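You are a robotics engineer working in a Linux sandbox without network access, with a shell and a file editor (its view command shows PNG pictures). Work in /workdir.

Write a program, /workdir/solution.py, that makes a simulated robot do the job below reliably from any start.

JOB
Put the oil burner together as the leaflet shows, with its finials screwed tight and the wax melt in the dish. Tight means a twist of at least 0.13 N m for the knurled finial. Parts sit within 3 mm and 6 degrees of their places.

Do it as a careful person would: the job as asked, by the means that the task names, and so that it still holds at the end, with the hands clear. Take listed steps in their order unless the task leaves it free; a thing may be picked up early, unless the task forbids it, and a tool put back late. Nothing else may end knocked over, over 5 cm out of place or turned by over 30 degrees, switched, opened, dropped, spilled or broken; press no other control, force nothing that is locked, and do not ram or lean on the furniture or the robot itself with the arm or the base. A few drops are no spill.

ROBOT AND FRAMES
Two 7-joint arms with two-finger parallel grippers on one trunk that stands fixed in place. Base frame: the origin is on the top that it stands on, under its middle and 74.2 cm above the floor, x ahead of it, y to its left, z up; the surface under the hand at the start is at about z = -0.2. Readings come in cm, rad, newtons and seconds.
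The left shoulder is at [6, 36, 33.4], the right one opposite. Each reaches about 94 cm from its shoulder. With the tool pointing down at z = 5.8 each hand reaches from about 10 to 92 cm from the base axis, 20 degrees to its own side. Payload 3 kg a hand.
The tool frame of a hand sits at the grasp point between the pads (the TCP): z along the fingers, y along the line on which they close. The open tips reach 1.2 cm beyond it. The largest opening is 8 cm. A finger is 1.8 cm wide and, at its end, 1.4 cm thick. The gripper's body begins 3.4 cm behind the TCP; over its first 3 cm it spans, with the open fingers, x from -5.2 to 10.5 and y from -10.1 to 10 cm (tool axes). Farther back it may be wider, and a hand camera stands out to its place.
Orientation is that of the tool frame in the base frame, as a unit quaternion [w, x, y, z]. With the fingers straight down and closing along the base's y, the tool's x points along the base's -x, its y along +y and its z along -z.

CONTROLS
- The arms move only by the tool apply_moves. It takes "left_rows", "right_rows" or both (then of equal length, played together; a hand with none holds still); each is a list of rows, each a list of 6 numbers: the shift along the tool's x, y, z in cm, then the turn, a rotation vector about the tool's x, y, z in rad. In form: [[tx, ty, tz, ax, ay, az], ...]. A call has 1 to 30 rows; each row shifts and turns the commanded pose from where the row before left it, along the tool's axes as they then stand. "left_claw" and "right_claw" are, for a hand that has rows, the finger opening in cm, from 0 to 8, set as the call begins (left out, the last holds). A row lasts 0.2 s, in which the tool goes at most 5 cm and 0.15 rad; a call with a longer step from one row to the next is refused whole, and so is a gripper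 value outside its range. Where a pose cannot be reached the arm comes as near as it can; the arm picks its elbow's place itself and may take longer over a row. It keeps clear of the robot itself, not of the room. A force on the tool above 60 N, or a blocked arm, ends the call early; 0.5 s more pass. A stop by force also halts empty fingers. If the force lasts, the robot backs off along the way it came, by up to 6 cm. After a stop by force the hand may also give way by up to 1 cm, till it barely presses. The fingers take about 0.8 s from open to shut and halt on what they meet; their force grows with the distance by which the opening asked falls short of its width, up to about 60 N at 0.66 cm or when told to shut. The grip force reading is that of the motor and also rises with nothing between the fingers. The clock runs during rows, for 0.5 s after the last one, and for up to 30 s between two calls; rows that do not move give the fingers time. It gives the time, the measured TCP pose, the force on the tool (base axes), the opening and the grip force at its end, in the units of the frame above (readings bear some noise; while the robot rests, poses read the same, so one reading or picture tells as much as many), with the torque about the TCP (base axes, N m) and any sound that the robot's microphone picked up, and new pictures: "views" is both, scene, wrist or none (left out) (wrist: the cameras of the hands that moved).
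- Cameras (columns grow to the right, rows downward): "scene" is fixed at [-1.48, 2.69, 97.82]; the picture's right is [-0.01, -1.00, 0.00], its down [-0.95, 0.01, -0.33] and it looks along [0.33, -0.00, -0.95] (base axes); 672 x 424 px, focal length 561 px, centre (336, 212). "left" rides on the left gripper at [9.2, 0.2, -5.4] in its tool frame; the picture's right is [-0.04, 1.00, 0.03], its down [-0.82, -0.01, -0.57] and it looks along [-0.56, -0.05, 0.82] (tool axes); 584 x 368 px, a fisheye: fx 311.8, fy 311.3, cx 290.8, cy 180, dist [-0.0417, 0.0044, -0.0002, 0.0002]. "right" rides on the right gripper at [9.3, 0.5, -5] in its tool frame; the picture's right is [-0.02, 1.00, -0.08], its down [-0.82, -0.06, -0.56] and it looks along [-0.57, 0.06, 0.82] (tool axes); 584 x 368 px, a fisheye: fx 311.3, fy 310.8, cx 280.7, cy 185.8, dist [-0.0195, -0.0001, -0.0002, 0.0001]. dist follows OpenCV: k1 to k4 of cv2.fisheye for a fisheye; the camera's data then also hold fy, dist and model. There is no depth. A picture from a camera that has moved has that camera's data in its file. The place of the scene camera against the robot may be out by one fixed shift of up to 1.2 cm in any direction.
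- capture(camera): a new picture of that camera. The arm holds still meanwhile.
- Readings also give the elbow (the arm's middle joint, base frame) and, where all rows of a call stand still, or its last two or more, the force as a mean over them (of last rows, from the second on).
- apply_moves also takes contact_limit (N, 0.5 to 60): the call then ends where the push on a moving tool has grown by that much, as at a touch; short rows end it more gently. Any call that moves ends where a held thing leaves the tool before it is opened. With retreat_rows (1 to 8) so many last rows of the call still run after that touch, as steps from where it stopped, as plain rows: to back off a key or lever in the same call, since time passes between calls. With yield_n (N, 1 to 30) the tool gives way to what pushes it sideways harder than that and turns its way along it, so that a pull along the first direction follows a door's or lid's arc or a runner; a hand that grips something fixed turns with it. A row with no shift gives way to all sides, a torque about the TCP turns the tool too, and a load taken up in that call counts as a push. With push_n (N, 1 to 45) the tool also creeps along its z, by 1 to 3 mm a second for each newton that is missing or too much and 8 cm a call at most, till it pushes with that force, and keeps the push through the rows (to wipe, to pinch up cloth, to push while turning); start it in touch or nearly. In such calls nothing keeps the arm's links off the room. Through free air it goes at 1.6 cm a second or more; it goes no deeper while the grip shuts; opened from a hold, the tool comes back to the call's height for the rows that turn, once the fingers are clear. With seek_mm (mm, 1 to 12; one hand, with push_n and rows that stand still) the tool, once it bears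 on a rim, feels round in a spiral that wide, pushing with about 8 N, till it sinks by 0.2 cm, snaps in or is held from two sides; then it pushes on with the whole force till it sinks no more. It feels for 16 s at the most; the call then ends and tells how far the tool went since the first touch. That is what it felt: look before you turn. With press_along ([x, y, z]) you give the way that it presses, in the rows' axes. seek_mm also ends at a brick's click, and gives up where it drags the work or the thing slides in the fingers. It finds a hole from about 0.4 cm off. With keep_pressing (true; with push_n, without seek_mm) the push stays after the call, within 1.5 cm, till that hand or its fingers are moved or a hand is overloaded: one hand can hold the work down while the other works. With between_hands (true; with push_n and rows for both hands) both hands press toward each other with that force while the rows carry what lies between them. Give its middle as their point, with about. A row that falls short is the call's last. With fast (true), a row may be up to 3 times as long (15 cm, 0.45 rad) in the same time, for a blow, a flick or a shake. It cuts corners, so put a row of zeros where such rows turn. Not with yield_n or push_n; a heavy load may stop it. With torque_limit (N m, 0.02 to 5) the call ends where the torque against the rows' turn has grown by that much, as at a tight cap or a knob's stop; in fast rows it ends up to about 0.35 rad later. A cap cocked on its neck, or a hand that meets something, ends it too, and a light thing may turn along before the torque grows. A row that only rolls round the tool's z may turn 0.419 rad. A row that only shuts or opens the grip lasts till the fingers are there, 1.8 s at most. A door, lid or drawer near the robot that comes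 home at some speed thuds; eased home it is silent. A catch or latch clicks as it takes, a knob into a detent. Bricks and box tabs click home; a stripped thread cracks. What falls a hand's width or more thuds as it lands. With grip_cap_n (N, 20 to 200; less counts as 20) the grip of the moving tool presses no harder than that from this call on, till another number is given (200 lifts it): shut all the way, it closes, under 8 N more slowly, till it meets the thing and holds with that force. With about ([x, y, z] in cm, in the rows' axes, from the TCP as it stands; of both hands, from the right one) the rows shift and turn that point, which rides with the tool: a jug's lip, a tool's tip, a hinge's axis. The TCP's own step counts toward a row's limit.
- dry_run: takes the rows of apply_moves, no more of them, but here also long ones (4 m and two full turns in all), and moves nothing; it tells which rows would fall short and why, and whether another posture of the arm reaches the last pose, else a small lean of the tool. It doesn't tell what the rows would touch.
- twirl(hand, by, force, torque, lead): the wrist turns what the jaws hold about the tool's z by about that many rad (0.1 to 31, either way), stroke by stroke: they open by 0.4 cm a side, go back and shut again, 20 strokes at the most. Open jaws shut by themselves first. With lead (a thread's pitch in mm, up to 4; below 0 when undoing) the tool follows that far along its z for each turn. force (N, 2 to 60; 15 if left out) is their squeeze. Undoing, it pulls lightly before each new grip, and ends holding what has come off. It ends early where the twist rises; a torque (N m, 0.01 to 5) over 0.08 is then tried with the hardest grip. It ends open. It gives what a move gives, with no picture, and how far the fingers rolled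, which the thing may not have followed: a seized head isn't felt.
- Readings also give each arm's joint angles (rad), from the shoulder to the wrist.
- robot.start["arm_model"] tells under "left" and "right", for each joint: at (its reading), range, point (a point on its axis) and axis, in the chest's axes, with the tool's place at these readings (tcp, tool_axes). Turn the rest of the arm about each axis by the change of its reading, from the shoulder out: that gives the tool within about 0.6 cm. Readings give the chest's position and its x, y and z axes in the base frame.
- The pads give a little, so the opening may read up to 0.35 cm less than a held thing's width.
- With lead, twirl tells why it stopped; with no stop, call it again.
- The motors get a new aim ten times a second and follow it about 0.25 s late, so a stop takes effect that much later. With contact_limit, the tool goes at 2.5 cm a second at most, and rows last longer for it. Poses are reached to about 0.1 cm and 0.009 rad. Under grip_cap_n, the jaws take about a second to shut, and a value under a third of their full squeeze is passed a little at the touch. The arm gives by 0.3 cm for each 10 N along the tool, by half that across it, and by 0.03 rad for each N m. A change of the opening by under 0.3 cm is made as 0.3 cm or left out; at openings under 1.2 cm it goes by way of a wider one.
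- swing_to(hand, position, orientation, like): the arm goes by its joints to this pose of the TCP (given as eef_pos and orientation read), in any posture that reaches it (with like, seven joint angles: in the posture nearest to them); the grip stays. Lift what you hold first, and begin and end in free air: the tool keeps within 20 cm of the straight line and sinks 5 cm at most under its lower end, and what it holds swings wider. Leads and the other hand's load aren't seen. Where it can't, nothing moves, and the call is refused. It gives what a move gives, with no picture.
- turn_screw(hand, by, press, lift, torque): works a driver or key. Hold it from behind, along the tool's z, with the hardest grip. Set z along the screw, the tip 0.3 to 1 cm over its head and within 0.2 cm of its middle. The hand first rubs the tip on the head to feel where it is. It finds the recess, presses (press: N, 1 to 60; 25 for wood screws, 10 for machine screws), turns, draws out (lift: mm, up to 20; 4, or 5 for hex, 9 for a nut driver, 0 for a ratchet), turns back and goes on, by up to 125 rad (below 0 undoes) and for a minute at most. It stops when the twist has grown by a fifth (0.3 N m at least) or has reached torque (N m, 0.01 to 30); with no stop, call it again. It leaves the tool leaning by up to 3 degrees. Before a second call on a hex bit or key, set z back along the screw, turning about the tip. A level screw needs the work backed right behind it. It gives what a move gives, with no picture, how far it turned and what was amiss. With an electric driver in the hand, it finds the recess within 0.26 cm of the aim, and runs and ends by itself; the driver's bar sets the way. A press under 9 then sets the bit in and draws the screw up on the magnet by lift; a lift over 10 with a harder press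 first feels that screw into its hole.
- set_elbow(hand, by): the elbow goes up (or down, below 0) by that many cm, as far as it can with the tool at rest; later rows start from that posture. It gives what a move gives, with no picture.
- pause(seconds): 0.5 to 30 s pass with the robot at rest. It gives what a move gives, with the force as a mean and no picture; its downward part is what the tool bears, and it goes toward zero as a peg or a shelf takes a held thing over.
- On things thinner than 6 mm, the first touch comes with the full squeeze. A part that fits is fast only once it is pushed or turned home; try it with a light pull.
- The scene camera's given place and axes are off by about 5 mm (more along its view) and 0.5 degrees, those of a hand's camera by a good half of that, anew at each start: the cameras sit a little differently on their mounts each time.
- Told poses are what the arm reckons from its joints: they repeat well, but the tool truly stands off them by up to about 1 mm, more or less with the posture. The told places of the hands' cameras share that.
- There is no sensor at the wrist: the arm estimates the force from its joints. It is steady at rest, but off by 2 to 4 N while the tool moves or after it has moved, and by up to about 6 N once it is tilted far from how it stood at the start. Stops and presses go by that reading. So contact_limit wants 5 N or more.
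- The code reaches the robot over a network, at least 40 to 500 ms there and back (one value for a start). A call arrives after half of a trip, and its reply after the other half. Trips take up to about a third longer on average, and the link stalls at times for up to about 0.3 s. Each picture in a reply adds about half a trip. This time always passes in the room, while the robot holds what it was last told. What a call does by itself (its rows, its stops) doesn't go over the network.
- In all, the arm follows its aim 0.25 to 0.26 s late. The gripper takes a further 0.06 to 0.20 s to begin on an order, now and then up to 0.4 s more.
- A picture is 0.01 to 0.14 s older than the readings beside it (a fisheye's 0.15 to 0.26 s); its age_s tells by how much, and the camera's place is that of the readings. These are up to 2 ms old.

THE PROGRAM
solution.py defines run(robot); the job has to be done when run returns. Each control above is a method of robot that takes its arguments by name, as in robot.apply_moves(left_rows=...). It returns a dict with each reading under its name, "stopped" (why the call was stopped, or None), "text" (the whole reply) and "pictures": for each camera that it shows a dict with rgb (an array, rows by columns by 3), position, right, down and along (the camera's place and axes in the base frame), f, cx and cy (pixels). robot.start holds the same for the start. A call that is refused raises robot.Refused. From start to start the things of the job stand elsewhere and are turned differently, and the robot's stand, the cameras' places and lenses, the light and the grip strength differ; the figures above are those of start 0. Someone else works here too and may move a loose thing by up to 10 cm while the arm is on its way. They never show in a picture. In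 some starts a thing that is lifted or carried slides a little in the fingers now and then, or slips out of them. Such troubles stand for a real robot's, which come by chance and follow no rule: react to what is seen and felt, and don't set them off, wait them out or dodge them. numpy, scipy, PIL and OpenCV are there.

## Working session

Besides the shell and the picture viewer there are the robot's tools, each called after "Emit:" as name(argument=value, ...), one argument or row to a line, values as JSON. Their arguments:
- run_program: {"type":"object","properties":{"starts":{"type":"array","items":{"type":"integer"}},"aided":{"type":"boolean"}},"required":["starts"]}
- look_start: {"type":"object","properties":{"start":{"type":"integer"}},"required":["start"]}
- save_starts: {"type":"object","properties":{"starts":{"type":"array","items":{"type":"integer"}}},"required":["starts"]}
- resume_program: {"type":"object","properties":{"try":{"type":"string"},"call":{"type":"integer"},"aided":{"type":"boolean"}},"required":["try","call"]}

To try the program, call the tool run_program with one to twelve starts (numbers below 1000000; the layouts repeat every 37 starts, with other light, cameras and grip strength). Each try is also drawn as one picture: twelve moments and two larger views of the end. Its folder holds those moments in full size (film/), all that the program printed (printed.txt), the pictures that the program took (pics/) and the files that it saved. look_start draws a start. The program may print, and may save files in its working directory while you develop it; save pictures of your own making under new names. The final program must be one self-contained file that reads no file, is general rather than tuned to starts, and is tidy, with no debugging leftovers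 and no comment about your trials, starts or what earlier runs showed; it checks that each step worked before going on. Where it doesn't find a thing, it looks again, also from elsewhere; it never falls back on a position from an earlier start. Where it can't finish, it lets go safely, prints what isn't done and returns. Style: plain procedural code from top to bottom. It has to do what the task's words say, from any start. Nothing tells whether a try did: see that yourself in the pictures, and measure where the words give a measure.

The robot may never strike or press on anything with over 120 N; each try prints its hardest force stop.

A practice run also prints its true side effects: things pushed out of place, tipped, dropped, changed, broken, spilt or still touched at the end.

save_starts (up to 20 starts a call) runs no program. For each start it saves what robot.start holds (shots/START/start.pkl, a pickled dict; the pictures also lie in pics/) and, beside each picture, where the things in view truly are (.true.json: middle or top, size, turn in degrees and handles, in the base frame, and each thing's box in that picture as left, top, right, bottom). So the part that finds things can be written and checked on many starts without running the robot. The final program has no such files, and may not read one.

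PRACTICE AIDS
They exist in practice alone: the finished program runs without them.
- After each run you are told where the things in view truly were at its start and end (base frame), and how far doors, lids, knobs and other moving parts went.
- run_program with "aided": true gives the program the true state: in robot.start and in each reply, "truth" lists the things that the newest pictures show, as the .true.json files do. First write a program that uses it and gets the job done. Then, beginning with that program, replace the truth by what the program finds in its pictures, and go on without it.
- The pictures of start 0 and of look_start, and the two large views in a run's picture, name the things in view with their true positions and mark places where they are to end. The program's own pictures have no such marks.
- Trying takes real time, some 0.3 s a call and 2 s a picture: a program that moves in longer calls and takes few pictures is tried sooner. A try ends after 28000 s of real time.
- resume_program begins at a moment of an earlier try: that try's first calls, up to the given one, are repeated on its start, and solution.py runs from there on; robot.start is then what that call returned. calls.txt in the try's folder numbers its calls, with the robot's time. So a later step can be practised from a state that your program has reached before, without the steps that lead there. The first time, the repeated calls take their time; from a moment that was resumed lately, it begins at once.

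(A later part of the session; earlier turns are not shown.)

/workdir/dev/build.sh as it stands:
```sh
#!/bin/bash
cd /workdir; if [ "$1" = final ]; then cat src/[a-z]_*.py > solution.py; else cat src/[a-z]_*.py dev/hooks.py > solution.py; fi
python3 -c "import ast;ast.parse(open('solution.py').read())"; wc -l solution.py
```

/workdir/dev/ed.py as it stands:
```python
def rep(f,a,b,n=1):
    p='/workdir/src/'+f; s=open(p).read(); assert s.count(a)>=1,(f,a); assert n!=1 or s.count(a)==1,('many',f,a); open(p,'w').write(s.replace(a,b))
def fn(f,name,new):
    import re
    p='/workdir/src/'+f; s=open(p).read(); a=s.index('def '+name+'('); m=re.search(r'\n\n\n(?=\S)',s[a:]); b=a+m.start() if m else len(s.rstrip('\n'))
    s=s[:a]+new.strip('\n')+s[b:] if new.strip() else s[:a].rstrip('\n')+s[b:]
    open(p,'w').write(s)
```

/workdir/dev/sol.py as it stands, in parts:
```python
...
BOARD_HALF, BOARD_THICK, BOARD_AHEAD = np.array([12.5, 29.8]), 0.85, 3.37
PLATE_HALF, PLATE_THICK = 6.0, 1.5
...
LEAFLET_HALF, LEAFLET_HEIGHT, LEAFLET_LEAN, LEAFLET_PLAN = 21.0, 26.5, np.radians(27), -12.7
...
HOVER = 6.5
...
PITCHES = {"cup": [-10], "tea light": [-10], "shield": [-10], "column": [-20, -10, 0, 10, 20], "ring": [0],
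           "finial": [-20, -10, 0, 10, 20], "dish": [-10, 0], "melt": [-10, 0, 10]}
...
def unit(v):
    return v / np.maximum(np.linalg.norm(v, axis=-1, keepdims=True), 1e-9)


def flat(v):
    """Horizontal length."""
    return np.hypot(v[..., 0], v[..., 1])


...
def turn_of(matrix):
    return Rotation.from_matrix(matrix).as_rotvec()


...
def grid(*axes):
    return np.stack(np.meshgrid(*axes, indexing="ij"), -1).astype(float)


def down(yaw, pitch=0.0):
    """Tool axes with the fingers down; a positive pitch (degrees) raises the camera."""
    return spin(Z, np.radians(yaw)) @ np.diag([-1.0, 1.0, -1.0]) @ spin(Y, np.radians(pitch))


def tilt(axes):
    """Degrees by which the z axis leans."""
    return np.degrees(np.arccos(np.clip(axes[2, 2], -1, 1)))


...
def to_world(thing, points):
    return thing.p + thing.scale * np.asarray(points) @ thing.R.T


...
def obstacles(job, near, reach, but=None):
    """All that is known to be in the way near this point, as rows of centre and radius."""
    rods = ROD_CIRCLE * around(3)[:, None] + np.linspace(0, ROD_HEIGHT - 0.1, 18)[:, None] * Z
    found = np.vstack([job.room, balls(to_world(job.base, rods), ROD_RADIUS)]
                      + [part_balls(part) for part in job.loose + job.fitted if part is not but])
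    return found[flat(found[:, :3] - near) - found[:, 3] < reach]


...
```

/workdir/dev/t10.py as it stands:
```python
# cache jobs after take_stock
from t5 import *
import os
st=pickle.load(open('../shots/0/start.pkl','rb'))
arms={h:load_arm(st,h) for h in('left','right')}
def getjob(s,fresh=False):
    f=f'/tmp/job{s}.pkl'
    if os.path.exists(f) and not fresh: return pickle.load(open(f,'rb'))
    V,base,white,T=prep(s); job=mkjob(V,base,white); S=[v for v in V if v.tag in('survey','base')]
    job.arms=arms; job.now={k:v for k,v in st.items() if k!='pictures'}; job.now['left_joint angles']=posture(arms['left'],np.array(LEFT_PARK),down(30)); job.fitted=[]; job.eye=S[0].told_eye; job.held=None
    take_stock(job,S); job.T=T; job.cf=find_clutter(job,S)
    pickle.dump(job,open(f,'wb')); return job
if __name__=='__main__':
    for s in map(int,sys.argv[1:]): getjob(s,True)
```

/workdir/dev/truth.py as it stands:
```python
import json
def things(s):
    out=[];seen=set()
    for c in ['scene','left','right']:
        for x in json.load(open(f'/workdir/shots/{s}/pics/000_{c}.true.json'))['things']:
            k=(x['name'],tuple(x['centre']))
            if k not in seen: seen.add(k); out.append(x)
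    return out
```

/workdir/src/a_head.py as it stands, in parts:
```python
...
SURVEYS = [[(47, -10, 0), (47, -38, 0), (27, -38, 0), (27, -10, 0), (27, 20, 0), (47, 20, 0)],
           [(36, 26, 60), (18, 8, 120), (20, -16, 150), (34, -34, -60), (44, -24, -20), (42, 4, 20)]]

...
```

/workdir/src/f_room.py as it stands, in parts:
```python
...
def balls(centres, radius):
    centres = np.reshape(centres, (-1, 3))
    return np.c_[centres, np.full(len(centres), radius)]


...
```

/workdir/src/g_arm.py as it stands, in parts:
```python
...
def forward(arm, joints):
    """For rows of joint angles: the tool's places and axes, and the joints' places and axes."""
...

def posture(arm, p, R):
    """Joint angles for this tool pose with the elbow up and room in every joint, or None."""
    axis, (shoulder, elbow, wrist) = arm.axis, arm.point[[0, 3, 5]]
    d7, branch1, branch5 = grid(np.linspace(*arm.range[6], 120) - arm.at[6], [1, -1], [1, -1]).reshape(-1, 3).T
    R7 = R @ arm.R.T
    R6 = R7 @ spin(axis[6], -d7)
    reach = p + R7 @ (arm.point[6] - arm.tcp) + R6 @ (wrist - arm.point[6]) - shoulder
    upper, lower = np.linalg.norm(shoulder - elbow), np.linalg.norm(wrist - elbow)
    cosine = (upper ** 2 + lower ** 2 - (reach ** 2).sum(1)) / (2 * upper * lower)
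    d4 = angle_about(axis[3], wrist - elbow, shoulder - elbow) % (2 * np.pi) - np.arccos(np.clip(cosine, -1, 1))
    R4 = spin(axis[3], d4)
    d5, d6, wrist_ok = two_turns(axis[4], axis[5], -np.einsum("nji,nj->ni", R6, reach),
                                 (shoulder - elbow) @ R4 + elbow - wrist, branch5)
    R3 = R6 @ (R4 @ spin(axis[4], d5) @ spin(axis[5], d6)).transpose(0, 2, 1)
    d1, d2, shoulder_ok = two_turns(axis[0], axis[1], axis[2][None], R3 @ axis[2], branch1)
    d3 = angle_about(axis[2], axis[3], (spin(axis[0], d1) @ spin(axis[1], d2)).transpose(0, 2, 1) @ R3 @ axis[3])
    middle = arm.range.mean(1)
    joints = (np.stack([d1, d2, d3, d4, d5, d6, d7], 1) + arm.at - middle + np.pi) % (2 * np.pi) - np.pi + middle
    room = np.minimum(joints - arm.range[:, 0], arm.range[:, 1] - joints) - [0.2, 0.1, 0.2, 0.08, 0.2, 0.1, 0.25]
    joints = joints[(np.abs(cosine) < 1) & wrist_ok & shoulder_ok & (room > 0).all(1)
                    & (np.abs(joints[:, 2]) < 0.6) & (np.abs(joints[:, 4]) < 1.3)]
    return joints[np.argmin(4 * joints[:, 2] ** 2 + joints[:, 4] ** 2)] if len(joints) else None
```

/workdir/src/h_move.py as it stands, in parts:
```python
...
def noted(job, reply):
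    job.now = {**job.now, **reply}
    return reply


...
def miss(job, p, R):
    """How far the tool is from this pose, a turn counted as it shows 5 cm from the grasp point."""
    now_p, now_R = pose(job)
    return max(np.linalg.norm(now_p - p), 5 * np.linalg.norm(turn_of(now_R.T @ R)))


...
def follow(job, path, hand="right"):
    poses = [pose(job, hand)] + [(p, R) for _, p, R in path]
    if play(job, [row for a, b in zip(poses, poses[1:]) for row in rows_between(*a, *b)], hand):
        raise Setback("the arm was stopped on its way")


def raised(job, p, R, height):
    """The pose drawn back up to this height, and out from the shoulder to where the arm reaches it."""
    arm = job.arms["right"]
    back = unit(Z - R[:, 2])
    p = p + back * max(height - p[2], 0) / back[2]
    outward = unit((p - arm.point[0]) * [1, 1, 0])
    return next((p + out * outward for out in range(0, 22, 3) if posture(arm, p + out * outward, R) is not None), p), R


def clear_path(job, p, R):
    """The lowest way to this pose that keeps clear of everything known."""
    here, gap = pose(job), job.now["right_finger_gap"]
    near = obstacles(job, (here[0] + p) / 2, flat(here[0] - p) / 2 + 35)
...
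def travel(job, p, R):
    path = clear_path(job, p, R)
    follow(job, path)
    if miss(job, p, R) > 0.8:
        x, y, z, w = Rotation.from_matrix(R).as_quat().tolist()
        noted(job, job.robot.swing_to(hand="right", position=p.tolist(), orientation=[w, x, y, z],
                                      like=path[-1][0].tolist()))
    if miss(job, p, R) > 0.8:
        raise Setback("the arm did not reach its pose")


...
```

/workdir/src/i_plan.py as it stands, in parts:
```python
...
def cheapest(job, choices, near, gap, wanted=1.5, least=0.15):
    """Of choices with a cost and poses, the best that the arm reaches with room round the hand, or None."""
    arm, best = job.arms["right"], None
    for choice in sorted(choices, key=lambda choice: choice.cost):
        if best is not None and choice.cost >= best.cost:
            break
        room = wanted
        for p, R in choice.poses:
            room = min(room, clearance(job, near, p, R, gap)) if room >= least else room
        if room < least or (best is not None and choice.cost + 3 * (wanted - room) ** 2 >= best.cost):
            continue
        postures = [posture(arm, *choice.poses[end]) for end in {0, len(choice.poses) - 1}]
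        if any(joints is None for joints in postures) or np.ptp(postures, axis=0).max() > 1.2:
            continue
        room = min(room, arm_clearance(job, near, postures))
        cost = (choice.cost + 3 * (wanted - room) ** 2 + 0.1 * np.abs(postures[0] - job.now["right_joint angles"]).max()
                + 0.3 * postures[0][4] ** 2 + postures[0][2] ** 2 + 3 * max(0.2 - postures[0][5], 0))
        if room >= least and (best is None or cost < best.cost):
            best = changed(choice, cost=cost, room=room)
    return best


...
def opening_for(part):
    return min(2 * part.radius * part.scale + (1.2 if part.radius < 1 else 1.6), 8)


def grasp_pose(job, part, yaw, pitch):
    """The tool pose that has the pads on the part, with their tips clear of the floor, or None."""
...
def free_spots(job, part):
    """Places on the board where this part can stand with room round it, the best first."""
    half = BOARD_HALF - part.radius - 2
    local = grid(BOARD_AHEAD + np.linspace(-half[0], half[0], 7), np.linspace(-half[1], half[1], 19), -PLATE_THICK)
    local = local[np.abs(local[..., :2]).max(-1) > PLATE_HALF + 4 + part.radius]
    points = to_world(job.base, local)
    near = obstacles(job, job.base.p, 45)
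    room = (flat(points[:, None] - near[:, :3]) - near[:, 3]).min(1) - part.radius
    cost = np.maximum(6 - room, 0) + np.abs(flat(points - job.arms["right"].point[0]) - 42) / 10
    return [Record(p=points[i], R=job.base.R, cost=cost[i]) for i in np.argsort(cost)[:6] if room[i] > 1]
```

Emit:
run_program(
  starts=[17],
)

```text
start 17: the program ran to its end; ended at 44 s after 23 calls; force stops 0; side effects: none; picture: runs/013_start17/film.png
truly, at the start (base frame, cm): candle cup middle [12.0, 8.6, 0.7], turned 92.0 degrees; pink tea light middle [19.7, -7.8, 1.3], turned 78.0 degrees; glass wind shield middle [47.9, -22.8, 2.4], turned -28.0 degrees; brass dish ring middle [35.9, 34.2, 1.8], turned -109.0 degrees; wooden column middle [24.2, 27.3, 4.2], turned 74.0 degrees; wooden column middle [23.3, 33.7, 4.2], turned -142.0 degrees; wooden column middle [22.1, 36.8, 4.2], turned 141.0 degrees; ceramic dish middle [32.5, -10.9, 1.7], turned -123.0 degrees; lavender wax melt middle [37.0, -22.5, 0.7], turned -2.0 degrees; knurled finial middle [18.4, -22.0, 0.9], turned 74.0 degrees; knurled finial middle [33.2, 2.7, 1.7], turned 35.0 degrees; knurled finial middle [38.4, 7.6, 1.7], turned 88.0 degrees; deodorant can middle [23.6, 58.9, 8.2], turned 65.0 degrees; blue t-shirt middle [41.4, 62.4, 2.7], its own corners (two of the hem, then the upper outer ends) [[35.0, 63.9, 0.1], [38.2, 55.3, 0.1], [41.3, 52.7, 0.0], [36.6, 70.4, 0.0]], the middle of its top edge [51.4, 60.7, 0.1], 20% lying open; oil burner leaflet middle [56.0, 19.1, 13.2], turned -91.0 degrees; cleanser dispenser middle [62.0, -17.3, 8.8], turned 36.0 degrees
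truly, at the end (base frame, cm): candle cup middle [12.0, 8.6, 0.7], turned 92.0 degrees; pink tea light middle [19.7, -7.8, 1.3], turned 78.0 degrees; glass wind shield middle [47.9, -22.8, 2.4], turned -28.0 degrees; brass dish ring middle [35.9, 34.2, 1.8], turned -109.0 degrees; wooden column middle [24.2, 27.3, 4.2], turned 74.0 degrees; wooden column middle [23.3, 33.7, 4.2], turned -142.0 degrees; wooden column middle [22.1, 36.8, 4.2], turned 141.0 degrees; ceramic dish middle [32.5, -10.9, 1.7], turned -123.0 degrees; lavender wax melt middle [37.0, -22.5, 0.7], turned -2.0 degrees; knurled finial middle [18.4, -22.0, 0.9], turned 74.0 degrees; knurled finial middle [33.2, 2.7, 1.7], turned 35.0 degrees; knurled finial middle [38.4, 7.6, 1.7], turned 88.0 degrees; marble burner base middle [28.4, 14.9, 5.6], turned -88.0 degrees; green work board middle [31.7, 15.1, 1.0], turned -88.0 degrees; deodorant can middle [23.6, 58.9, 8.2], turned 65.0 degrees
truly, parts that move: clothes peg jaw turns from 0 (shut) to 21 (open) degrees: -0 at the start, -0 to -0 on the way, -0 at the end; clothes peg jaw turns from 0 (shut) to 21 (open) degrees: -0 at the start, -0 to -0 on the way, -0 at the end; clothes peg jaw turns from 0 (shut) to 21 (open) degrees: -0 at the start, -0 to -0 on the way, -0 at the end
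36 [ 0.62 -0.04  0.18  2.85  0.03  0.33 -0.27] [-0.04  0.12 -0.04] [-0.2  0.1  0.1] 7.1  [-0. -1. -0.]
33 [ 0.63 -0.12  0.19  2.95  0.05  0.31 -0.28] [ 0.02 -0.04  0.  ] [0.3 0.  0.2] 9.2  [-0.  1.  1.]
31 [ 0.65 -0.17  0.18  3.    0.1   0.3  -0.32] [-0.01 -0.02 -0.02] [-0.  -0.2 -0.3] 10.6  [-0.  0.  1.]
30 [ 0.58 -0.19  0.27  3.03  0.18  0.3  -0.37] [ 0.11  0.02 -0.02] [-0.  -0.2 -0.1] 11.6  [-1.  1.  0.]
29 [ 0.11 -0.3   0.91  3.03  0.69  0.37 -0.7 ] [-0.04  0.02  0.01] [ 0.1 -0.1 -0.3] 12.9  [-0.  1.  1.]
28 [-0.02 -0.41  1.13  3.03  0.93  0.46 -0.85] [-0.04 -0.02 -0.03] [ 0.1 -0.1  0.4] 14.0  [-2. -0.  2.]
27 [-0.12 -0.58  1.29  3.03  1.13  0.62 -0.98] [-0.   -0.05  0.04] [ 0.1  0.5 -0.1] 15.0  [ 1. -1.  1.]
26 [-0.19 -1.01  1.5   3.03  1.43  1.02 -1.11] [ 0.03  0.08 -0.01] [ 0.1 -0.1 -0. ] 16.1  [-1.  1.  1.]
30 [-0.36 -0.99  1.55  2.91  1.4   1.02 -1.14] [ 0.03 -0.11  0.03] [ 0.   0.  -0.1] 17.5  [-1.  3.  1.]
roll [-0.34 -0.79  1.5   2.92  1.29  0.84 -3.26] [-0.05 -0.02  0.08] [ 0.1 -0.5 -0.3] 19.4  [-0. -0. -0.]
roll [-0.36 -1.15  1.57  2.91  1.48  1.16  1.65] [ 0.02 -0.07  0.06] [0.  0.2 0.4] 22.6  [ 0. -0.  1.]
roll [-0.35 -0.8   1.5   2.92  1.3   0.84 -3.25] [ 0.04 -0.04  0.07] [ 0.  -0.2 -0.2] 25.9  [1. 1. 2.]
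roll [-0.36 -1.07  1.56  2.91  1.44  1.09 -0.04] [ 0.01 -0.09  0.11] [-0.2 -0.1  0.5] 28.3  [-1. -1.  1.]
up [-0.23 -1.24  1.07  2.86  1.    1.38  0.07] [ 0.01  0.06 -0.06] [ 0.1 -0.  -0.4] 30.4  [-1.  1.  1.]
out [-0.53 -1.05  1.26  2.57  1.04  1.3   0.08] [ 0.04 -0.03 -0.12] [-0.2  0.6 -0.1] 32.0  [-0.  1.  1.]
[ 0.39 -0.02 -0.01  2.88  0.11 -0.07 -0.09] [-1.02 -0.72  1.63  2.72  1.61  0.57 -1.1 ] [ 0.06 -0.04  0.13] [ 0.3 -0.1  0.1] 34.7  [-2.  2. -0.]
none [ 45. -22.  10.]
none [ 40. -22.  10.]
none [ 40. -22.  10.]
[ 0.52 -0.05 -0.17  2.59  0.13  0.93  0.25] [-1.14 -0.64  1.51  2.54  0.78  1.21 -0.26] [-0.05 -0.09 -0.04] [-0.2 -0.2  0.1] 37.3  [-0.  1.  1.]
none [ 20. -15.  20.]
[ 1.37 -0.21 -0.08  2.72  0.3   1.1   0.39] [-0.06 -0.88  1.35  2.64  0.93  1.58 -0.17] [0.   0.01 0.01] [-0.1 -0.   0. ] 40.3  [1. 1. 1.]
[ 1.49  0.1  -0.04  2.67  0.15  0.89  0.1 ] [ 0.02 -0.56  1.43  2.61  0.77  1.3  -0.33] [-0.77  2.05  7.05] [-9.2 -2.8  2.1] 42.4 OOR [ 2. -0.  3.]
[1.4  0.28 0.06 2.61 0.15 0.76 0.1 ] [ 0.02 -0.42  1.44  2.57  0.75  1.19 -0.35] [-2.06  4.11 12.21] [-12.   -6.8  -3.7] 44.0 OOR [2. 2. 1.]
none [ 20. -15.  20.]
```

```bash
cd /workdir/dev
python3 - <<'E'
from ed import *
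rep('g_arm.py','''[0.2, 0.1, 0.2, 0.08, 0.2, 0.1, 0.25]
    joints = joints[(np.abs(cosine) < 1) & wrist_ok & shoulder_ok & (room > 0).all(1)
                    & (np.abs(joints[:, 2]) < 0.6) & (np.abs(joints[:, 4]) < 1.3)]
    return joints[np.argmin(4 * joints[:, 2] ** 2 + joints[:, 4] ** 2)] if len(joints) else None''','''[0.2, 0.1, 1.1, 0.025, 1.4, 0.1, 0.25]
    joints = joints[(np.abs(cosine) < 1) & wrist_ok & shoulder_ok & (room > 0).all(1) & (strain(joints) < 4)]
    return joints[strain(joints).argmin()] if len(joints) else None''')
rep('g_arm.py','def posture(arm, p, R):','''def strain(joints):
    """How awkward a posture is: the elbow swung aside or folded tight, the wrist twisted or bent back."""
    _, q2, q3, q4, q5, q6, _ = np.transpose(joints)
    return (12 * (np.sin(q2) * np.sin(q3)) ** 2 + 0.2 * q3 ** 2 + 8 * np.maximum(q4 - 2.95, 0)
            + 0.3 * q5 ** 2 + 3 * np.maximum(0.2 - q6, 0))


def posture(arm, p, R):''')
rep('i_plan.py','''np.ptp(postures, axis=0).max() > 1.2''','''np.ptp(postures, axis=0)[6] > 2''')
rep('i_plan.py','''        cost = (choice.cost + 3 * (wanted - room) ** 2 + 0.1 * np.abs(postures[0] - job.now["right_joint angles"]).max()
                + 0.3 * postures[0][4] ** 2 + postures[0][2] ** 2 + 3 * max(0.2 - postures[0][5], 0))''','''        cost = (choice.cost + 3 * (wanted - room) ** 2 + strain(postures).max()
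                + 0.1 * np.abs(postures[0] - job.now["right_joint angles"]).max())''')
fn('h_move.py','raised','''
def raised(job, p, R, height):
    """The pose drawn back up to this height, and out from the shoulder to where the arm reaches it at ease."""
    arm = job.arms["right"]
    back = unit(Z - R[:, 2])
    p = p + back * max(height - p[2], 0) / back[2]
    for place in p + np.outer(range(0, 25, 3), unit((p - arm.point[0]) * [1, 1, 0])):
        joints = posture(arm, place, R)
        if joints is not None and joints[3] < 2.97:
            return place, R
    return p, R
''')
rep('h_move.py','''    follow(job, path)
    if miss(job, p, R) > 0.8:
        x, y''','''    follow(job, path)
    elbows = forward(job.arms["right"], [path[-1][0], job.now["right_joint angles"]])[2][:, 3, 2]
    if elbows[0] > elbows[1] + 1.5:
        noted(job, job.robot.set_elbow(hand="right", by=float(elbows[0] - elbows[1])))
    if miss(job, p, R) > 0.8:
        x, y''')
rep('i_plan.py','''    cost = np.maximum(6 - room, 0) + np.abs(flat(points - job.arms["right"].point[0]) - 42) / 10''','''    reach = flat(points - job.arms["right"].point[0])
    cost = np.maximum(5 - room, 0) + 2 * np.maximum(38 - reach, 0) + np.abs(reach - 44) / 10''')
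rep('a_head.py','(36, 26, 60), (18, 8, 120), (20, -16, 150), (34, -34, -60), (44, -24, -20), (42, 4, 20)','(38, 22, 20), (22, 4, 40), (26, -20, 40), (36, -42, -30), (46, -26, -20), (42, 4, -20)')
E
python3 - <<'E'
from t10 import *
print([[ (lambda q: q is not None and round(strain(q),1))(posture(arms['right'],np.array([x,y,34.]),down(w,25))) for x,y,w in S] for S in SURVEYS])
E
(python3 t12.py $(seq 0 18) > /tmp/a.txt 2>&1 & python3 t12.py $(seq 19 36) > /tmp/b.txt 2>&1; wait); cat /tmp/a.txt /tmp/b.txt | sed 's/\. / /g; s/\.\]/]/g; s/\[ */[/g; s/->\[[^]]*\]//g; s/ r1.5//g' | cut -c1-330
```

```text
[[np.float64(0.0), np.float64(0.0), np.float64(0.0), np.float64(0.0), np.float64(0.1), np.float64(0.1)], [np.float64(0.0), np.float64(0.0), np.float64(0.0), np.float64(0.0), np.float64(0.0), np.float64(0.1)]]
0 n12: | finial[9 -22] p40
Traceback (most recent call last):
  File "/workdir/dev/t12.py", line 46, in <module>
    r=plan_release(job,free_spots(job,h),(-20,-10,0,10,20)); q=make_part(p.name,r.seat.p,np.eye(3),1.); g=plan_grasp(job,q); o+=f'->{q.p[:2].round()}'+('' if g and g.direct else ' BAD')
  File "/workdir/dev/sol.py", line 996, in plan_release
    near = obstacles(job, seats[0].p, 60)
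                          ~~~~~^^^
IndexError: list index out of range
19 n12: | ring[38 10] r0.5 p0 | dish[24 -46] p40
20 n12:
21 n12: | tea light[19 -20] p30
22 n12: | finial[21 -36] p40
23 n12: | tea light[10 -2] r0.9 p40 | melt[22 -31] p30
24 n12: | tea light[21 -25] p30 | ring[34 18] r0.4 p0
25 n12: | tea light[10  3] r0.6 p-30 | shield[13 -17] p30 | finial[17 -24] p30 | melt[26 -26] p20
26 n12: | dish[12 -23] p40
27 n12: | finial[11 -22] p40
28 n12: | cup[12  3] r0.3 p-10 | tea light[18 -19] p20
29 n12: | dish[18 -32] p40
30 n12: | shield[17 -25] p40 | ring[36 19] r0.5 p0
31 n11: | shield[28 -38] p30
32 n12: | ring[35 34] r0.4 p0 | melt[15 -21] p30
33 n12: | tea light[28 -31] p20 | finial[20 -37] p40
34 n12: | finial[52 -20] r1.4 p-30
35 skip 'leaflet'
36 n12: | shield[17 -44] p50 | finial[24 -31] p30
```

```bash
cd /workdir/dev; python3 - <<'E'
from ed import *
fn('i_plan.py','free_spots','''
def free_spots(job, part):
    """Places on the board where this part can stand with room round it, the best first."""
    half = BOARD_HALF - part.radius - 2
    local = grid(BOARD_AHEAD + np.linspace(-half[0], half[0], 7), np.linspace(-half[1], half[1], 19), -PLATE_THICK)
    points = to_world(job.base, local[np.abs(local[..., :2]).max(-1) > PLATE_HALF + 3 + part.radius])
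    near = obstacles(job, job.base.p, 45)
    near = near[near[:, 2] - near[:, 3] < 10]
    room = (flat(points[:, None] - near[:, :3]) - near[:, 3]).min(1) - part.radius
    reach = flat(points - job.arms["right"].point[0])
    cost = 100 * (room < 2) + np.maximum(5 - room, 0) + 2 * np.maximum(36 - reach, 0) + np.abs(reach - 44) / 10
    return [Record(p=points[i], R=job.base.R, cost=cost[i]) for i in np.argsort(cost)[:6]]
''')
E
(python3 t12.py $(seq 0 9) > /tmp/a.txt 2>&1 & python3 t12.py $(seq 10 18) > /tmp/b.txt 2>&1; wait); cat /tmp/a.txt /tmp/b.txt | sed 's/\. / /g; s/\.\]/]/g; s/\[ */[/g; s/->\[[^]]*\]//g; s/ r1.5//g' | cut -c1-330; ./build.sh
```

```text
0 n12: | finial[9 -22] p40
1 n12: | cup[8 -16] p30 | tea light[23 -30] r1.2 p50 | ring[35 10] r0.5 p0 | dish[18 -46] r0.5 p50
2 n12: | tea light[18 -22] p30 | ring[36 20] r0.4 p0 | finial[21 -28] p30 [rel melt 0.11]
3 n12: | finial[22 -28] p30 | melt[54 -18] r1.0 p-20
4 NONE finial [52.2  -13.5   -0.04]
    n 291
     (30, -20, {'leaf': 0.1, 'clut': 0.1})
     (20, -20, {'leaf': -0.1})
     (20, -10, {'leaf': -0.2, 'clut': 0.6})
     (0, -30, {'robot': 0.6, 'leaf': -0.4, 'clut': 0.6, 'hold': 0.6, 'parts': 0.6, 'floor': 0.6})
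4 n12: | dish[19 -32] p40
5 n12: | tea light[13 -18] p30 | dish[20 -39] p40
6 n12: | melt[19 -26] p30
7 n12: | cup[10  0] r1.1 p-30
8 n12: | finial[21 -29] p30 | finial[16 -24] p40
9 n12: | cup[15 -19] p30 | ring[40 15] r0.4 p0
10 n12: | cup[15  7] p0 | tea light[20 -18] p20 | melt[24 -35] p30
11 n12: | shield[21 -17] p20
12 n12: | cup[15 -15] p20 | ring[38 21] r0.4 p0 | melt[24 -34] p30
13 n12: | cup[8 -4] r1.0 p50 | finial[14 -20] p30 | dish[23 -33] p30 [rel melt 0.13]
14 n12: | shield[12 -24] p50
15 n12: | cup[27 -28] p20 | tea light[14 -20] p30 | ring[39 10] r0.4 p0 | dish[17 -46] r0.2 p50
16 n11: | melt[30 -46] p30
17 n12: | finial[18 -22] p30
18 n12: | finial[18 -34] p40 | dish[21 -22] p30
1489 solution.py
```

```bash
cd /workdir/dev; python3 - <<'E'
from ed import *
fn('f_room.py','leaflet_balls','''
def leaflet_balls(leaflet):
    length = LEAFLET_HEIGHT / np.cos(LEAFLET_LEAN)
    face = grid(1.75, np.linspace(-1, 1, 28) * (LEAFLET_HALF - 1.6), np.linspace(0, length - 1, 20))
    edges = to_world(leaflet, grid(0.2, [-LEAFLET_HALF, LEAFLET_HALF], np.linspace(0, length, 50)))
    under_edges = np.linspace(edges * [1, 1, 0], edges, 12)[..., ::4, :]
    return np.vstack([balls(to_world(leaflet, face), 2), balls(edges, 0.45), balls(under_edges, 0.4)])
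''')
fn('i_plan.py','plan_grasp','''
def plan_grasp(job, part, like=None, step=10):
    """The best grasp of the part, or None; it is direct if the part can go from it straight to its seat."""
    yaws = range(0, 360, 60 if part.name == "ring" else step)
    pitches = [0] if part.name == "ring" else range(-80, 101, step) if tilt(part.R) > 45 else range(-30, 51, step)
    choices = []
    for yaw, pitch in grid(yaws, pitches).reshape(-1, 2):
        grasp = grasp_pose(job, part, yaw, pitch)
        if grasp is None or tilt(-grasp[1]) > 55:
            continue
        p, R = grasp
        direct = pitch in PITCHES[part.name] and tilt(part.R) < 5
        cost = 3 * (not direct) + (tilt(-R) / 35) ** 2 + (max(pitch / 45, -pitch / 30)) ** 2
        if like is not None:
            cost += 3 * np.linalg.norm(turn_of(like.T @ R))
        choices.append(Record(poses=[(p - back * R[:, 2], R) for back in (0, 2, 4, HOVER)], cost=cost, direct=direct))
    best = cheapest(job, choices, obstacles(job, part.p, 40, but=part), opening_for(part))
    return plan_grasp(job, part, like, 5) if best is None and step > 5 else best
''')
E
python3 t12.py 4; ./build.sh
```

```text
4 n12: | finial[ 52. -14.] r0.2 p-20 | dish[ 19. -32.] r1.5 p40->[39. -9.]
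1491 solution.py
```

Emit:
run_program(
  starts=[20,0],
  aided=true,
)

```text
start 20: the program ran to its end; ended at 296 s after 184 calls; force stops 0; side effects: none; picture: runs/014_start20/film.png
truly, at the start (base frame, cm): candle cup middle [32.5, -0.8, 0.9], turned 105.0 degrees; pink tea light middle [15.5, -1.9, 0.0], turned 169.0 degrees; glass wind shield middle [54.2, -11.4, 1.8], turned 14.0 degrees; brass dish ring middle [36.4, 28.9, 1.2], turned -92.0 degrees; wooden column middle [24.6, 23.1, 3.5], turned -11.0 degrees; wooden column middle [21.9, 26.4, 3.5], turned -47.0 degrees; wooden column middle [24.1, 31.4, 3.5], turned -85.0 degrees; ceramic dish middle [46.7, -25.2, 0.2], turned -168.0 degrees; lavender wax melt middle [40.7, 12.6, 0.9], turned 45.0 degrees; knurled finial middle [22.7, -24.9, 0.2], turned -58.0 degrees; knurled finial middle [39.0, -3.9, 1.1], turned 139.0 degrees; knurled finial middle [30.3, -25.9, 0.2], turned 55.0 degrees; blue t-shirt middle [40.4, 57.3, 2.0], its own corners (two of the hem, then the upper outer ends) [[34.0, 58.6, -0.6], [37.6, 50.1, -0.6], [40.8, 47.7, -0.7], [35.3, 65.2, -0.7]], the middle of its top edge [50.5, 56.1, -0.6], 20% lying open; oil burner leaflet middle [60.0, 15.9, 12.5], turned -88.0 degrees; laundry detergent middle [64.8, -36.3, 13.5], turned 150.0 degrees; clothes peg middle [89.5, -5.9, 10.7], turned 150.0 degrees
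truly, at the end (base frame, cm): candle cup middle [29.8, 9.3, 2.4], turned 140.0 degrees; pink tea light middle [29.8, 9.3, 3.4], turned 144.0 degrees; glass wind shield middle [29.8, 9.3, 4.1], turned 89.0 degrees; brass dish ring middle [36.4, 28.9, 1.2], turned -92.0 degrees; wooden column middle [34.2, 9.7, 5.0], turned -6.0 degrees; wooden column middle [21.9, 26.4, 3.5], turned -47.0 degrees; wooden column middle [24.2, 31.4, 3.5], turned -86.0 degrees; ceramic dish middle [46.7, -25.2, 0.2], turned -168.0 degrees; lavender wax melt middle [40.7, 12.6, 0.9], turned 45.0 degrees; knurled finial middle [22.7, -24.9, 0.2], turned -58.0 degrees; knurled finial middle [39.0, -3.9, 1.1], turned 139.0 degrees; knurled finial middle [30.3, -25.9, 0.2], turned 55.0 degrees; marble burner base middle [29.8, 9.3, 4.9], turned -85.0 degrees; green work board middle [33.0, 9.6, 0.3], turned -85.0 degrees; blue t-shirt middle [40.4, 57.3, 2.0], its own corners (two of the hem, then the upper outer ends) [[34.0, 58.6, -0.6], [37.6, 50.1, -0.6], [40.8, 47.7, -0.7], [35.3, 65.2, -0.7]], the middle of its top edge [50.5, 56.1, -0.6], 20% lying open; oil burner leaflet middle [60.0, 15.9, 12.5], turned -88.0 degrees
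truly, parts that move: clothes peg jaw turns from 0 (shut) to 21 (open) degrees: -0 at the start, -0 to -0 on the way, -0 at the end
column: there is no clear way for the arm
column: there is no clear way for the arm
column: there is no clear way for the arm
column: there is no clear way for the arm
column: there is no clear way for the arm
column: there is no clear way for the arm
column: there is no clear way for the arm
column: there is no clear way for the arm
column: there is no clear way for the arm
column: there is no clear way for the arm
Stopped: the column could not be fitted. Not done: column, column, ring, finial, finial, finial, dish, melt
there is no clear way for the arm
fitted 4 clock 296.1 cpu 31

start 0: the program ran to its end; ended at 790 s after 396 calls; force stops 0; side effects: none; picture: runs/014_start0/film.png
truly, at the start (base frame, cm): candle cup middle [25.7, -12.8, 1.5], turned -102.0 degrees; pink tea light middle [12.2, -11.7, 0.6], turned 45.0 degrees; glass wind shield middle [40.2, 13.8, 3.3], turned 165.0 degrees; brass dish ring middle [36.6, 24.3, 1.8], turned 89.0 degrees; wooden column middle [24.7, 17.7, 4.2], turned -57.0 degrees; wooden column middle [24.5, 23.3, 4.2], turned 152.0 degrees; wooden column middle [25.5, 26.8, 4.2], turned -128.0 degrees; ceramic dish middle [40.9, -31.4, 0.8], turned -69.0 degrees; lavender wax melt middle [27.0, -22.8, 1.5], turned -121.0 degrees; knurled finial middle [47.2, -14.4, 1.2], turned -7.0 degrees; knurled finial middle [40.8, -7.5, 1.7], turned -60.0 degrees; knurled finial middle [9.0, -21.7, 0.8], turned 62.0 degrees; oil burner leaflet middle [60.3, 9.4, 13.0], turned -88.0 degrees; clothes peg middle [86.8, -24.9, 11.3], turned 140.0 degrees; clothes peg jaw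 middle [87.5, -24.3, 11.3], turned to -0.0 degrees (shut 0.0, open 21.0); laundry detergent middle [61.0, -42.7, 14.1], turned 69.0 degrees
truly, at the end (base frame, cm): candle cup middle [29.2, 4.9, 3.0], turned -129.0 degrees; pink tea light middle [29.2, 4.9, 4.0], turned -43.0 degrees; glass wind shield middle [29.3, 4.9, 4.8], turned -104.0 degrees; brass dish ring middle [28.8, 4.1, 9.5], turned 153.0 degrees; wooden column middle [33.7, 5.1, 5.7], turned -37.0 degrees; wooden column middle [26.8, 8.7, 5.7], turned 154.0 degrees; wooden column middle [27.2, 0.9, 5.7], turned -156.0 degrees; ceramic dish middle [40.9, -31.4, 0.8], turned -69.0 degrees; lavender wax melt middle [27.1, -22.9, 1.5], turned -121.0 degrees; knurled finial middle [26.8, 8.7, 10.9], turned -85.0 degrees; knurled finial middle [33.7, 5.2, 10.9], turned -58.0 degrees; knurled finial middle [9.0, -21.7, 0.8], turned 62.0 degrees; marble burner base middle [29.2, 5.0, 5.7], turned -87.0 degrees; green work board middle [32.6, 5.2, 0.9], turned -87.0 degrees; oil burner leaflet middle [60.3, 9.4, 13.0], turned -88.0 degrees
truly, parts that move: clothes peg jaw turns from 0 (shut) to 21 (open) degrees: -0 at the start, -0 to -0 on the way, -0 at the end
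finial: the finial does not come tight
finial: the finial does not come tight
finial: there is no clear way for the arm
finial: there is no clear way for the arm
finial: there is no clear way for the arm
finial: there is no clear way for the arm
finial: there is no clear way for the arm
finial: there is no clear way for the arm
finial: there is no clear way for the arm
finial: there is no clear way for the arm
finial: there is no clear way for the arm
finial: there is no clear way for the arm
Stopped: the finial could not be fitted. Not done: finial, dish, melt
fitted 9 clock 789.5 cpu 41
```

```bash
cd /workdir/runs; cat > ../dev/lg.sh <<'E'
#!/bin/bash
cat /workdir/runs/$1/log.txt | sed 's/array//g; s/np.float64//g; s/\([ \[-]\)0\./\1./g; s/  */ /g; s/\[ /[/g; s/ \]/]/g'
E
chmod +x ../dev/lg.sh; ../dev/lg.sh 014_start0 | cut -c1-190 | head -175
```

```text
22 stock #6 [28.79 4.73 2.37] .99 [.01 .03 .01 -. -. -.] 
 ring[37.14 24.06 2.18] t0 c0.85 e0.85 err[.54 -.24 .38] T0 
 dish[40.48 -31.69 1.04] t0 c0.96 e0.69 err[-.42 -.29 .24] T0 
 cup[25.33 -13.1 1.72] t0 c0.96 e0.67 err[-.37 -.3 .22] T0 
 tea light[11.8 -11.96 .83] t0 c0.74 e0.84 err[-.4 -.26 .23] T0 
 melt[26.64 -23.12 1.76] t0 c0.96 e0.80 err[-.36 -.32 .26] T0 
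 finial[8.53 -22. 1.09] t0 c0.94 e0.77 err[-.47 -.3 .29] T0 
 finial[46.78 -14.74 1.56] t22 c0.95 e0.73 err[-.42 -.34 .36] T29 
 finial[40.45 -7.73 1.94] t0 c0.94 e0.64 err[-.35 -.23 .24] T0 
 column[24.3 17.44 4.45] t0 c0.78 e0.81 err[-.4 -.26 .25] T0 
 column[24.03 22.98 4.45] t0 c0.82 e0.78 err[-.47 -.32 .25] T0 
 column[25.09 26.56 4.45] t0 c0.70 e0.73 err[-.41 -.24 .25] T0 
 shield[39.75 13.52 3.51] t0 c0.84 e0.64 err[-.45 -.28 .21] T0
54 stock #11 [29.22 5.01 2.08] .99 [-.52 .21 .12 -. -. -.] 
 ring[37.59 24.39 1.93] t0 c0.90 e0.67 err[.99 .09 .13] T0 
 dish[40.9 -31.42 .76] t0 c0.96 e0.68 err[. -.02 -.04] T0 
 cup[25.76 -12.83 1.44] t0 c0.95 e0.76 err[.06 -.03 -.06] T0 
 tea light[12.2 -11.74 .54] t0 c0.55 e0.79 err[. -.04 -.06] T0 
 melt[27.08 -22.9 1.47] t0 c0.96 e0.78 err[.08 -.1 -.03] T0 
 finial[8.96 -21.73 .8] t0 c0.95 e0.76 err[-.04 -.03 .] T0 
 finial[40.88 -7.51 1.65] t0 c0.86 e0.71 err[.08 -.01 -.05] T0 
 finial[47.2 -14.45 1.24] t22 c0.94 e0.72 err[-. -.05 .04] T29 
 column[24.76 17.72 4.17] t0 c0.64 e0.85 err[.06 .02 -.03] T0 
 column[25.53 26.84 4.17] t0 c0.63 e0.79 err[.03 .04 -.03] T0 
 column[24.48 23.26 4.17] t0 c0.50 e0.73 err[-.02 -.04 -.03] T0 
 shield[40.22 13.76 3.22] t0 c0.83 e0.62 err[.02 -.04 -.08] T0
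74 sight #11 cup[25.77 -12.89 1.44] t0 c0.88 e0.82 err[.07 -.09 -.06] T0
77 sight #12 cup[25.76 -12.81 1.44] t0 c0.83 e0.80 err[.06 -.01 -.06] T0
77 GRASP cup[25.77 -12.85 1.44] t0 c0.91 e0.80 err[.07 -.05 -.06] T0 direct True room 1.50 tilt 10.00 cost .23
93 held 4.13 cup[26.55 -12.44 7.99] t1 c0.91 e0.80 err[-.05 .06 -.11] T1
96 grip #13 [. . .] [. . .] cup[29.2 4.99 13.19] t0 c0.91 e0.80 err[-. -.01 -.11] T1
96 base True [. -.01 .] .87
108 grip #14 [. . .] [. . .] cup[29.18 4.98 4.47] t0 c0.91 e0.80 err[-.02 -.02 -.13] T1
112 stop [29.32 5.06 4.15] [-.6, .4, .7] ['contact_limit'] []
112 lower .01
117 base True [.01 .01 .] .80
117 SEAT #15 (True, ([.02, -.04, -.]), 'cup[29.26 4.96 2.93] t0 c0.69 e0.67 err[-.04 -.04 -.07] T0')
126 sight #16 tea light[12.26 -11.72 .54] t0 c0.85 e0.79 err[.06 -.02 -.06] T0
137 sight #17 tea light[12.21 -11.78 .54] t0 c0.45 e0.72 err[.01 -.08 -.06] T0
137 GRASP tea light[12.25 -11.73 .54] t0 c0.66 e0.72 err[.05 -.03 -.06] T0 direct True room 1.50 tilt 10.00 cost 1.47
149 held 3.30 tea light[12.24 -10.89 6.9] t1 c0.66 e0.72 err[.04 -.09 .] T1
154 grip #18 [. . .] [. . .] tea light[29.27 4.98 13.24] t1 c0.66 e0.72 err[-.03 -.02 -.06] T1
154 base True [.03 .02 .] .97
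166 grip #19 [. . .] [. . .] tea light[29.28 5.09 5.54] t0 c0.66 e0.72 err[-.12 -.01 -.06] T0
174 stop [29.32 4.98 5.38] [.7, .4, .8] ['contact_limit'] []
174 lower .04
178 base True [-.02 -.01 .] .98
178 SEAT #20 (True, ([.03, -.03, -.04]), 'tea light[29.27 4.98 3.93] t0 c0.54 e0.70 err[-.03 -.02 -.07] T0')
182 sight #21 shield[40.24 13.74 3.22] t0 c0.78 e0.69 err[.04 -.06 -.08] T0
186 sight #22 shield[40.21 13.75 3.22] t0 c0.52 e0.65 err[.01 -.05 -.08] T0
186 GRASP shield[40.22 13.74 3.22] t0 c0.67 e0.66 err[.02 -.06 -.08] T0 direct True room 1.50 tilt 10.00 cost .25
201 held 5.02 shield[40.14 12.83 9.58] t0 c0.67 e0.66 err[-.06 -.07 -.02] T0
206 grip #23 [. . .] [. . .] shield[29.31 4.96 15.03] t0 c0.67 e0.66 err[.01 -.04 .03] T0
206 base True [-. -.03 .] .97
218 grip #24 [. . .] [. . .] shield[29.26 5.01 8.36] t0 c0.67 e0.66 err[.06 .01 -.04] T0
227 stop [29.29 5.01 6.91] [-.2, -.2, .7] ['contact_limit'] []
227 lower .06
232 base True [.01 -.02 .] .97
232 SEAT #25 (True, ([-.02, .02, .04]), 'shield[29.28 4.99 4.75] t1 c-.02 e0.60 err[-.02 -.01 -.05] T0')
236 sight #26 column[24.78 17.68 4.17] t0 c0.66 e0.92 err[.08 -.02 -.03] T0
239 sight #27 column[24.76 17.7 4.17] t0 c0.60 e0.89 err[.06 -. -.03] T0
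239 GRASP column[24.78 17.68 4.17] t0 c0.65 e0.90 err[.08 -.02 -.03] T0 direct True room 1.50 tilt .00 cost .04
255 held 1.46 column[24.7 17.67 10.8] t1 c0.65 e0.90 err[-. -.03 -.] T0
257 grip #28 [.02 .01 .] [. .48 .] column[33.78 5.21 15.95] t0 c0.65 e0.85 err[-.02 .01 -.05] T0
257 base True [.01 -.02 .] .97
271 stop [33.76 5.23 8.43] [.1, .3, .8] ['contact_limit'] []
271 lower .06
275 base True [.01 .01 .] .97
275 SEAT #29 (True, ([-.03, .06, .02]), 'column[33.73 5.26 5.68] t0 c0.63 e0.72 err[.03 -.04 -.02] T0')
279 sight #30 column[24.47 23.25 4.17] t0 c0.68 e0.90 err[-.03 -.05 -.03] T0
283 sight #31 column[24.47 23.21 4.17] t0 c0.44 e0.86 err[-.03 -.09 -.03] T0
283 GRASP column[24.48 23.24 4.17] t0 c0.58 e0.87 err[-.02 -.06 -.03] T0 direct True room 1.50 tilt .00 cost .02
299 held 1.51 column[24.49 23.23 10.73] t0 c0.58 e0.87 err[-.01 .03 -.07] T1
301 grip #32 [-.05 .01 .03] [. 1.06 .] column[26.71 8.81 15.86] t1 c0.58 e0.88 err[.01 .11 -.14] T0
301 base True [-.02 -.01 .] .84
312 stop [26.86 8.67 8.45] [-.4, .6, .9] ['contact_limit'] []
312 lower .03
317 base True [.04 -.02 .] .72
317 SEAT #33 (True, ([.03, .05, .01]), 'column[26.87 8.78 5.67] t0 c0.65 e0.69 err[-.03 -.02 -.03] T0')
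321 sight #34 column[25.53 26.77 4.17] t0 c0.67 e0.87 err[.03 -.03 -.03] T0
323 sight #35 column[25.52 26.79 4.17] t0 c0.65 e0.87 err[.02 -.01 -.03] T0
323 GRASP column[25.52 26.78 4.17] t0 c0.69 e0.86 err[.02 -.02 -.03] T0 direct True room 1.50 tilt .00 cost .03
333 held 1.46 column[25.56 26.83 10.78] t0 c0.69 e0.86 err[-.04 -.07 -.02] T0
336 grip #36 [-.03 -.01 -.01] [-. .64 .] column[27.13 .91 15.87] t1 c0.69 e0.88 err[.03 .01 -.03] T0
336 base True [.01 -. .] .85
350 stop [27.2 .92 8.51] [-.2, .5, .2] ['contact_limit'] []
350 lower .06
355 base True [.01 .02 .] .79
355 SEAT #37 (True, ([.02, .04, .01]), 'column[27.31 .98 5.67] t1 c0.49 e0.69 err[.01 -.02 -.03] T0')
359 sight #38 ring[37.54 24.3 1.93] t0 c0.74 e0.66 err[.94 . .13] T0
363 sight #39 ring[37.53 24.34 1.8] t0 c0.81 e0.70 err[.93 .04 .] T0
363 GRASP ring[37.57 24.33 1.76] t0 c0.85 e0.70 err[.97 .03 -.04] T0 direct True room .60 tilt .00 cost 2.47
374 held 7.23 ring[37.57 24.32 8.25] t0 c0.85 e0.70 err[.97 .02 -.05] T0
378 grip #40 [.03 . -.03] [. .45 -.32] ring[29.33 4.91 12.6] t0 c0.85 e0.67 err[.43 .81 -.] T0
378 base True [-.04 -.02 .] .83
387 stop [29.19 4.87 10.04] [.1, 1.2, .7] ['contact_limit'] []
387 lower .09
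391 base True [. -.04 .] .74
391 SEAT #41 (True, ([.02, .12, .09]), 'ring[29.28 5.01 9.53] t0 c0.62 e0.72 err[.48 .81 .03] T0')
398 sight #42 finial[40.86 -7.47 1.65] t0 c0.74 e0.72 err[.06 .03 -.05] T0
400 sight #43 finial[40.84 -7.5 1.65] t0 c0.81 e0.69 err[.04 . -.05] T0
400 GRASP finial[40.83 -7.49 1.65] t0 c0.83 e0.71 err[.03 .01 -.05] T0 direct True room 1.50 tilt .00 cost .02
415 held 1.90 finial[40.88 -7.48 8.11] t0 c0.83 e0.71 err[-.02 -.08 -.09] T0
418 grip #44 [. . .] [. . .] finial[33.69 5.08 13.41] t0 c0.83 e0.71 err[-.01 -.02 .01] T0
418 base True [.03 .02 .] .68
421 stop [33.76 5.21 11.77] [-1.7, -.6, .2] ['contact_limit'] []
421 lower .01
450 stop [33.71 5.1 11.27] [.3, .8, .1] ['torque_limit'] []
562 SETBACK screw_down the finial does not come tight
565 base True [-.07 .03 .] .76
565 SEAT #45 (True, ([.01, .05, .07]), 'finial[33.74 5.21 10.76] t0 c0.60 e0.73 err[.04 .01 -.14] T0')
569 sight #46 finial[47.24 -14.42 1.24] t22 c0.85 e0.80 err[-.06 -.12 .04] T32
572 sight #47 finial[47.41 -14.22 .88] t26 c0.84 e0.78 err[.11 .08 -.32] T32
572 GRASP finial[47.24 -14.38 1.23] t20 c0.91 e0.77 err[-.06 -.08 .03] T32 direct False room 1.50 tilt 13.59 cost 3.80
587 held 1.95 finial[48.17 -15.06 7.53] t19 c0.91 e0.77 err[-.03 -.06 .03] T31
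594 grip #48 [.02 . .16] [. 14.05 .] finial[42.66 -12.09 5.49] t14 c0.91 e0.65 err[-.24 .11 -.11] T16
600 stop [43.48 -12.49 2.28] [.0, -.3, .1] ['contact_limit'] []
600 lower .03
603 ASIDE finial[42.88 -12.19 1.65] t0 c0.00 e0.00 err[-.32 .11 -.05] T0
608 sight #49 finial[43.15 -12.26 1.65] t0 c0.78 e0.75 err[-.05 .04 -.05] T0
611 sight #50 finial[43.14 -12.24 1.65] t0 c0.78 e0.76 err[-.06 .06 -.05] T0
611 GRASP finial[43.13 -12.26 1.65] t0 c0.83 e0.77 err[-.07 .04 -.05] T0 direct True room 1.50 tilt .20 cost .09
624 held 1.82 finial[43.08 -12.29 8.13] t0 c0.83 e0.77 err[-.02 .01 .03] T0
627 grip #51 [. . .] [. . .] finial[26.98 8.79 13.46] t0 c0.83 e0.77 err[-.02 -.01 -.04] T0
627 base True [.03 .04 .] .82
634 stop [26.82 8.77 11.77] [-.9, -.1, .6] ['contact_limit'] []
634 lower .04
653 stop [26.81 8.77 11.23] [-.4, .3, .3] ['torque_limit'] []
771 SETBACK screw_down the finial does not come tight
774 base True [-.02 -.03 .] .66
774 SEAT #52 (True, ([. , -.03, .05]), 'finial[26.82 8.71 10.74] t0 c0.37 e0.53 err[.02 .01 -.16] T0')
774 SETBACK travel there is no clear way for the arm
775 SETBACK travel there is no clear way for the arm
777 SETBACK travel there is no clear way for the arm
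778 SETBACK travel there is no clear way for the arm
779 SETBACK travel there is no clear way for the arm
781 SETBACK travel there is no clear way for the arm
782 SETBACK travel there is no clear way for the arm
783 SETBACK travel there is no clear way for the arm
785 SETBACK travel there is no clear way for the arm
786 SETBACK travel there is no clear way for the arm
```

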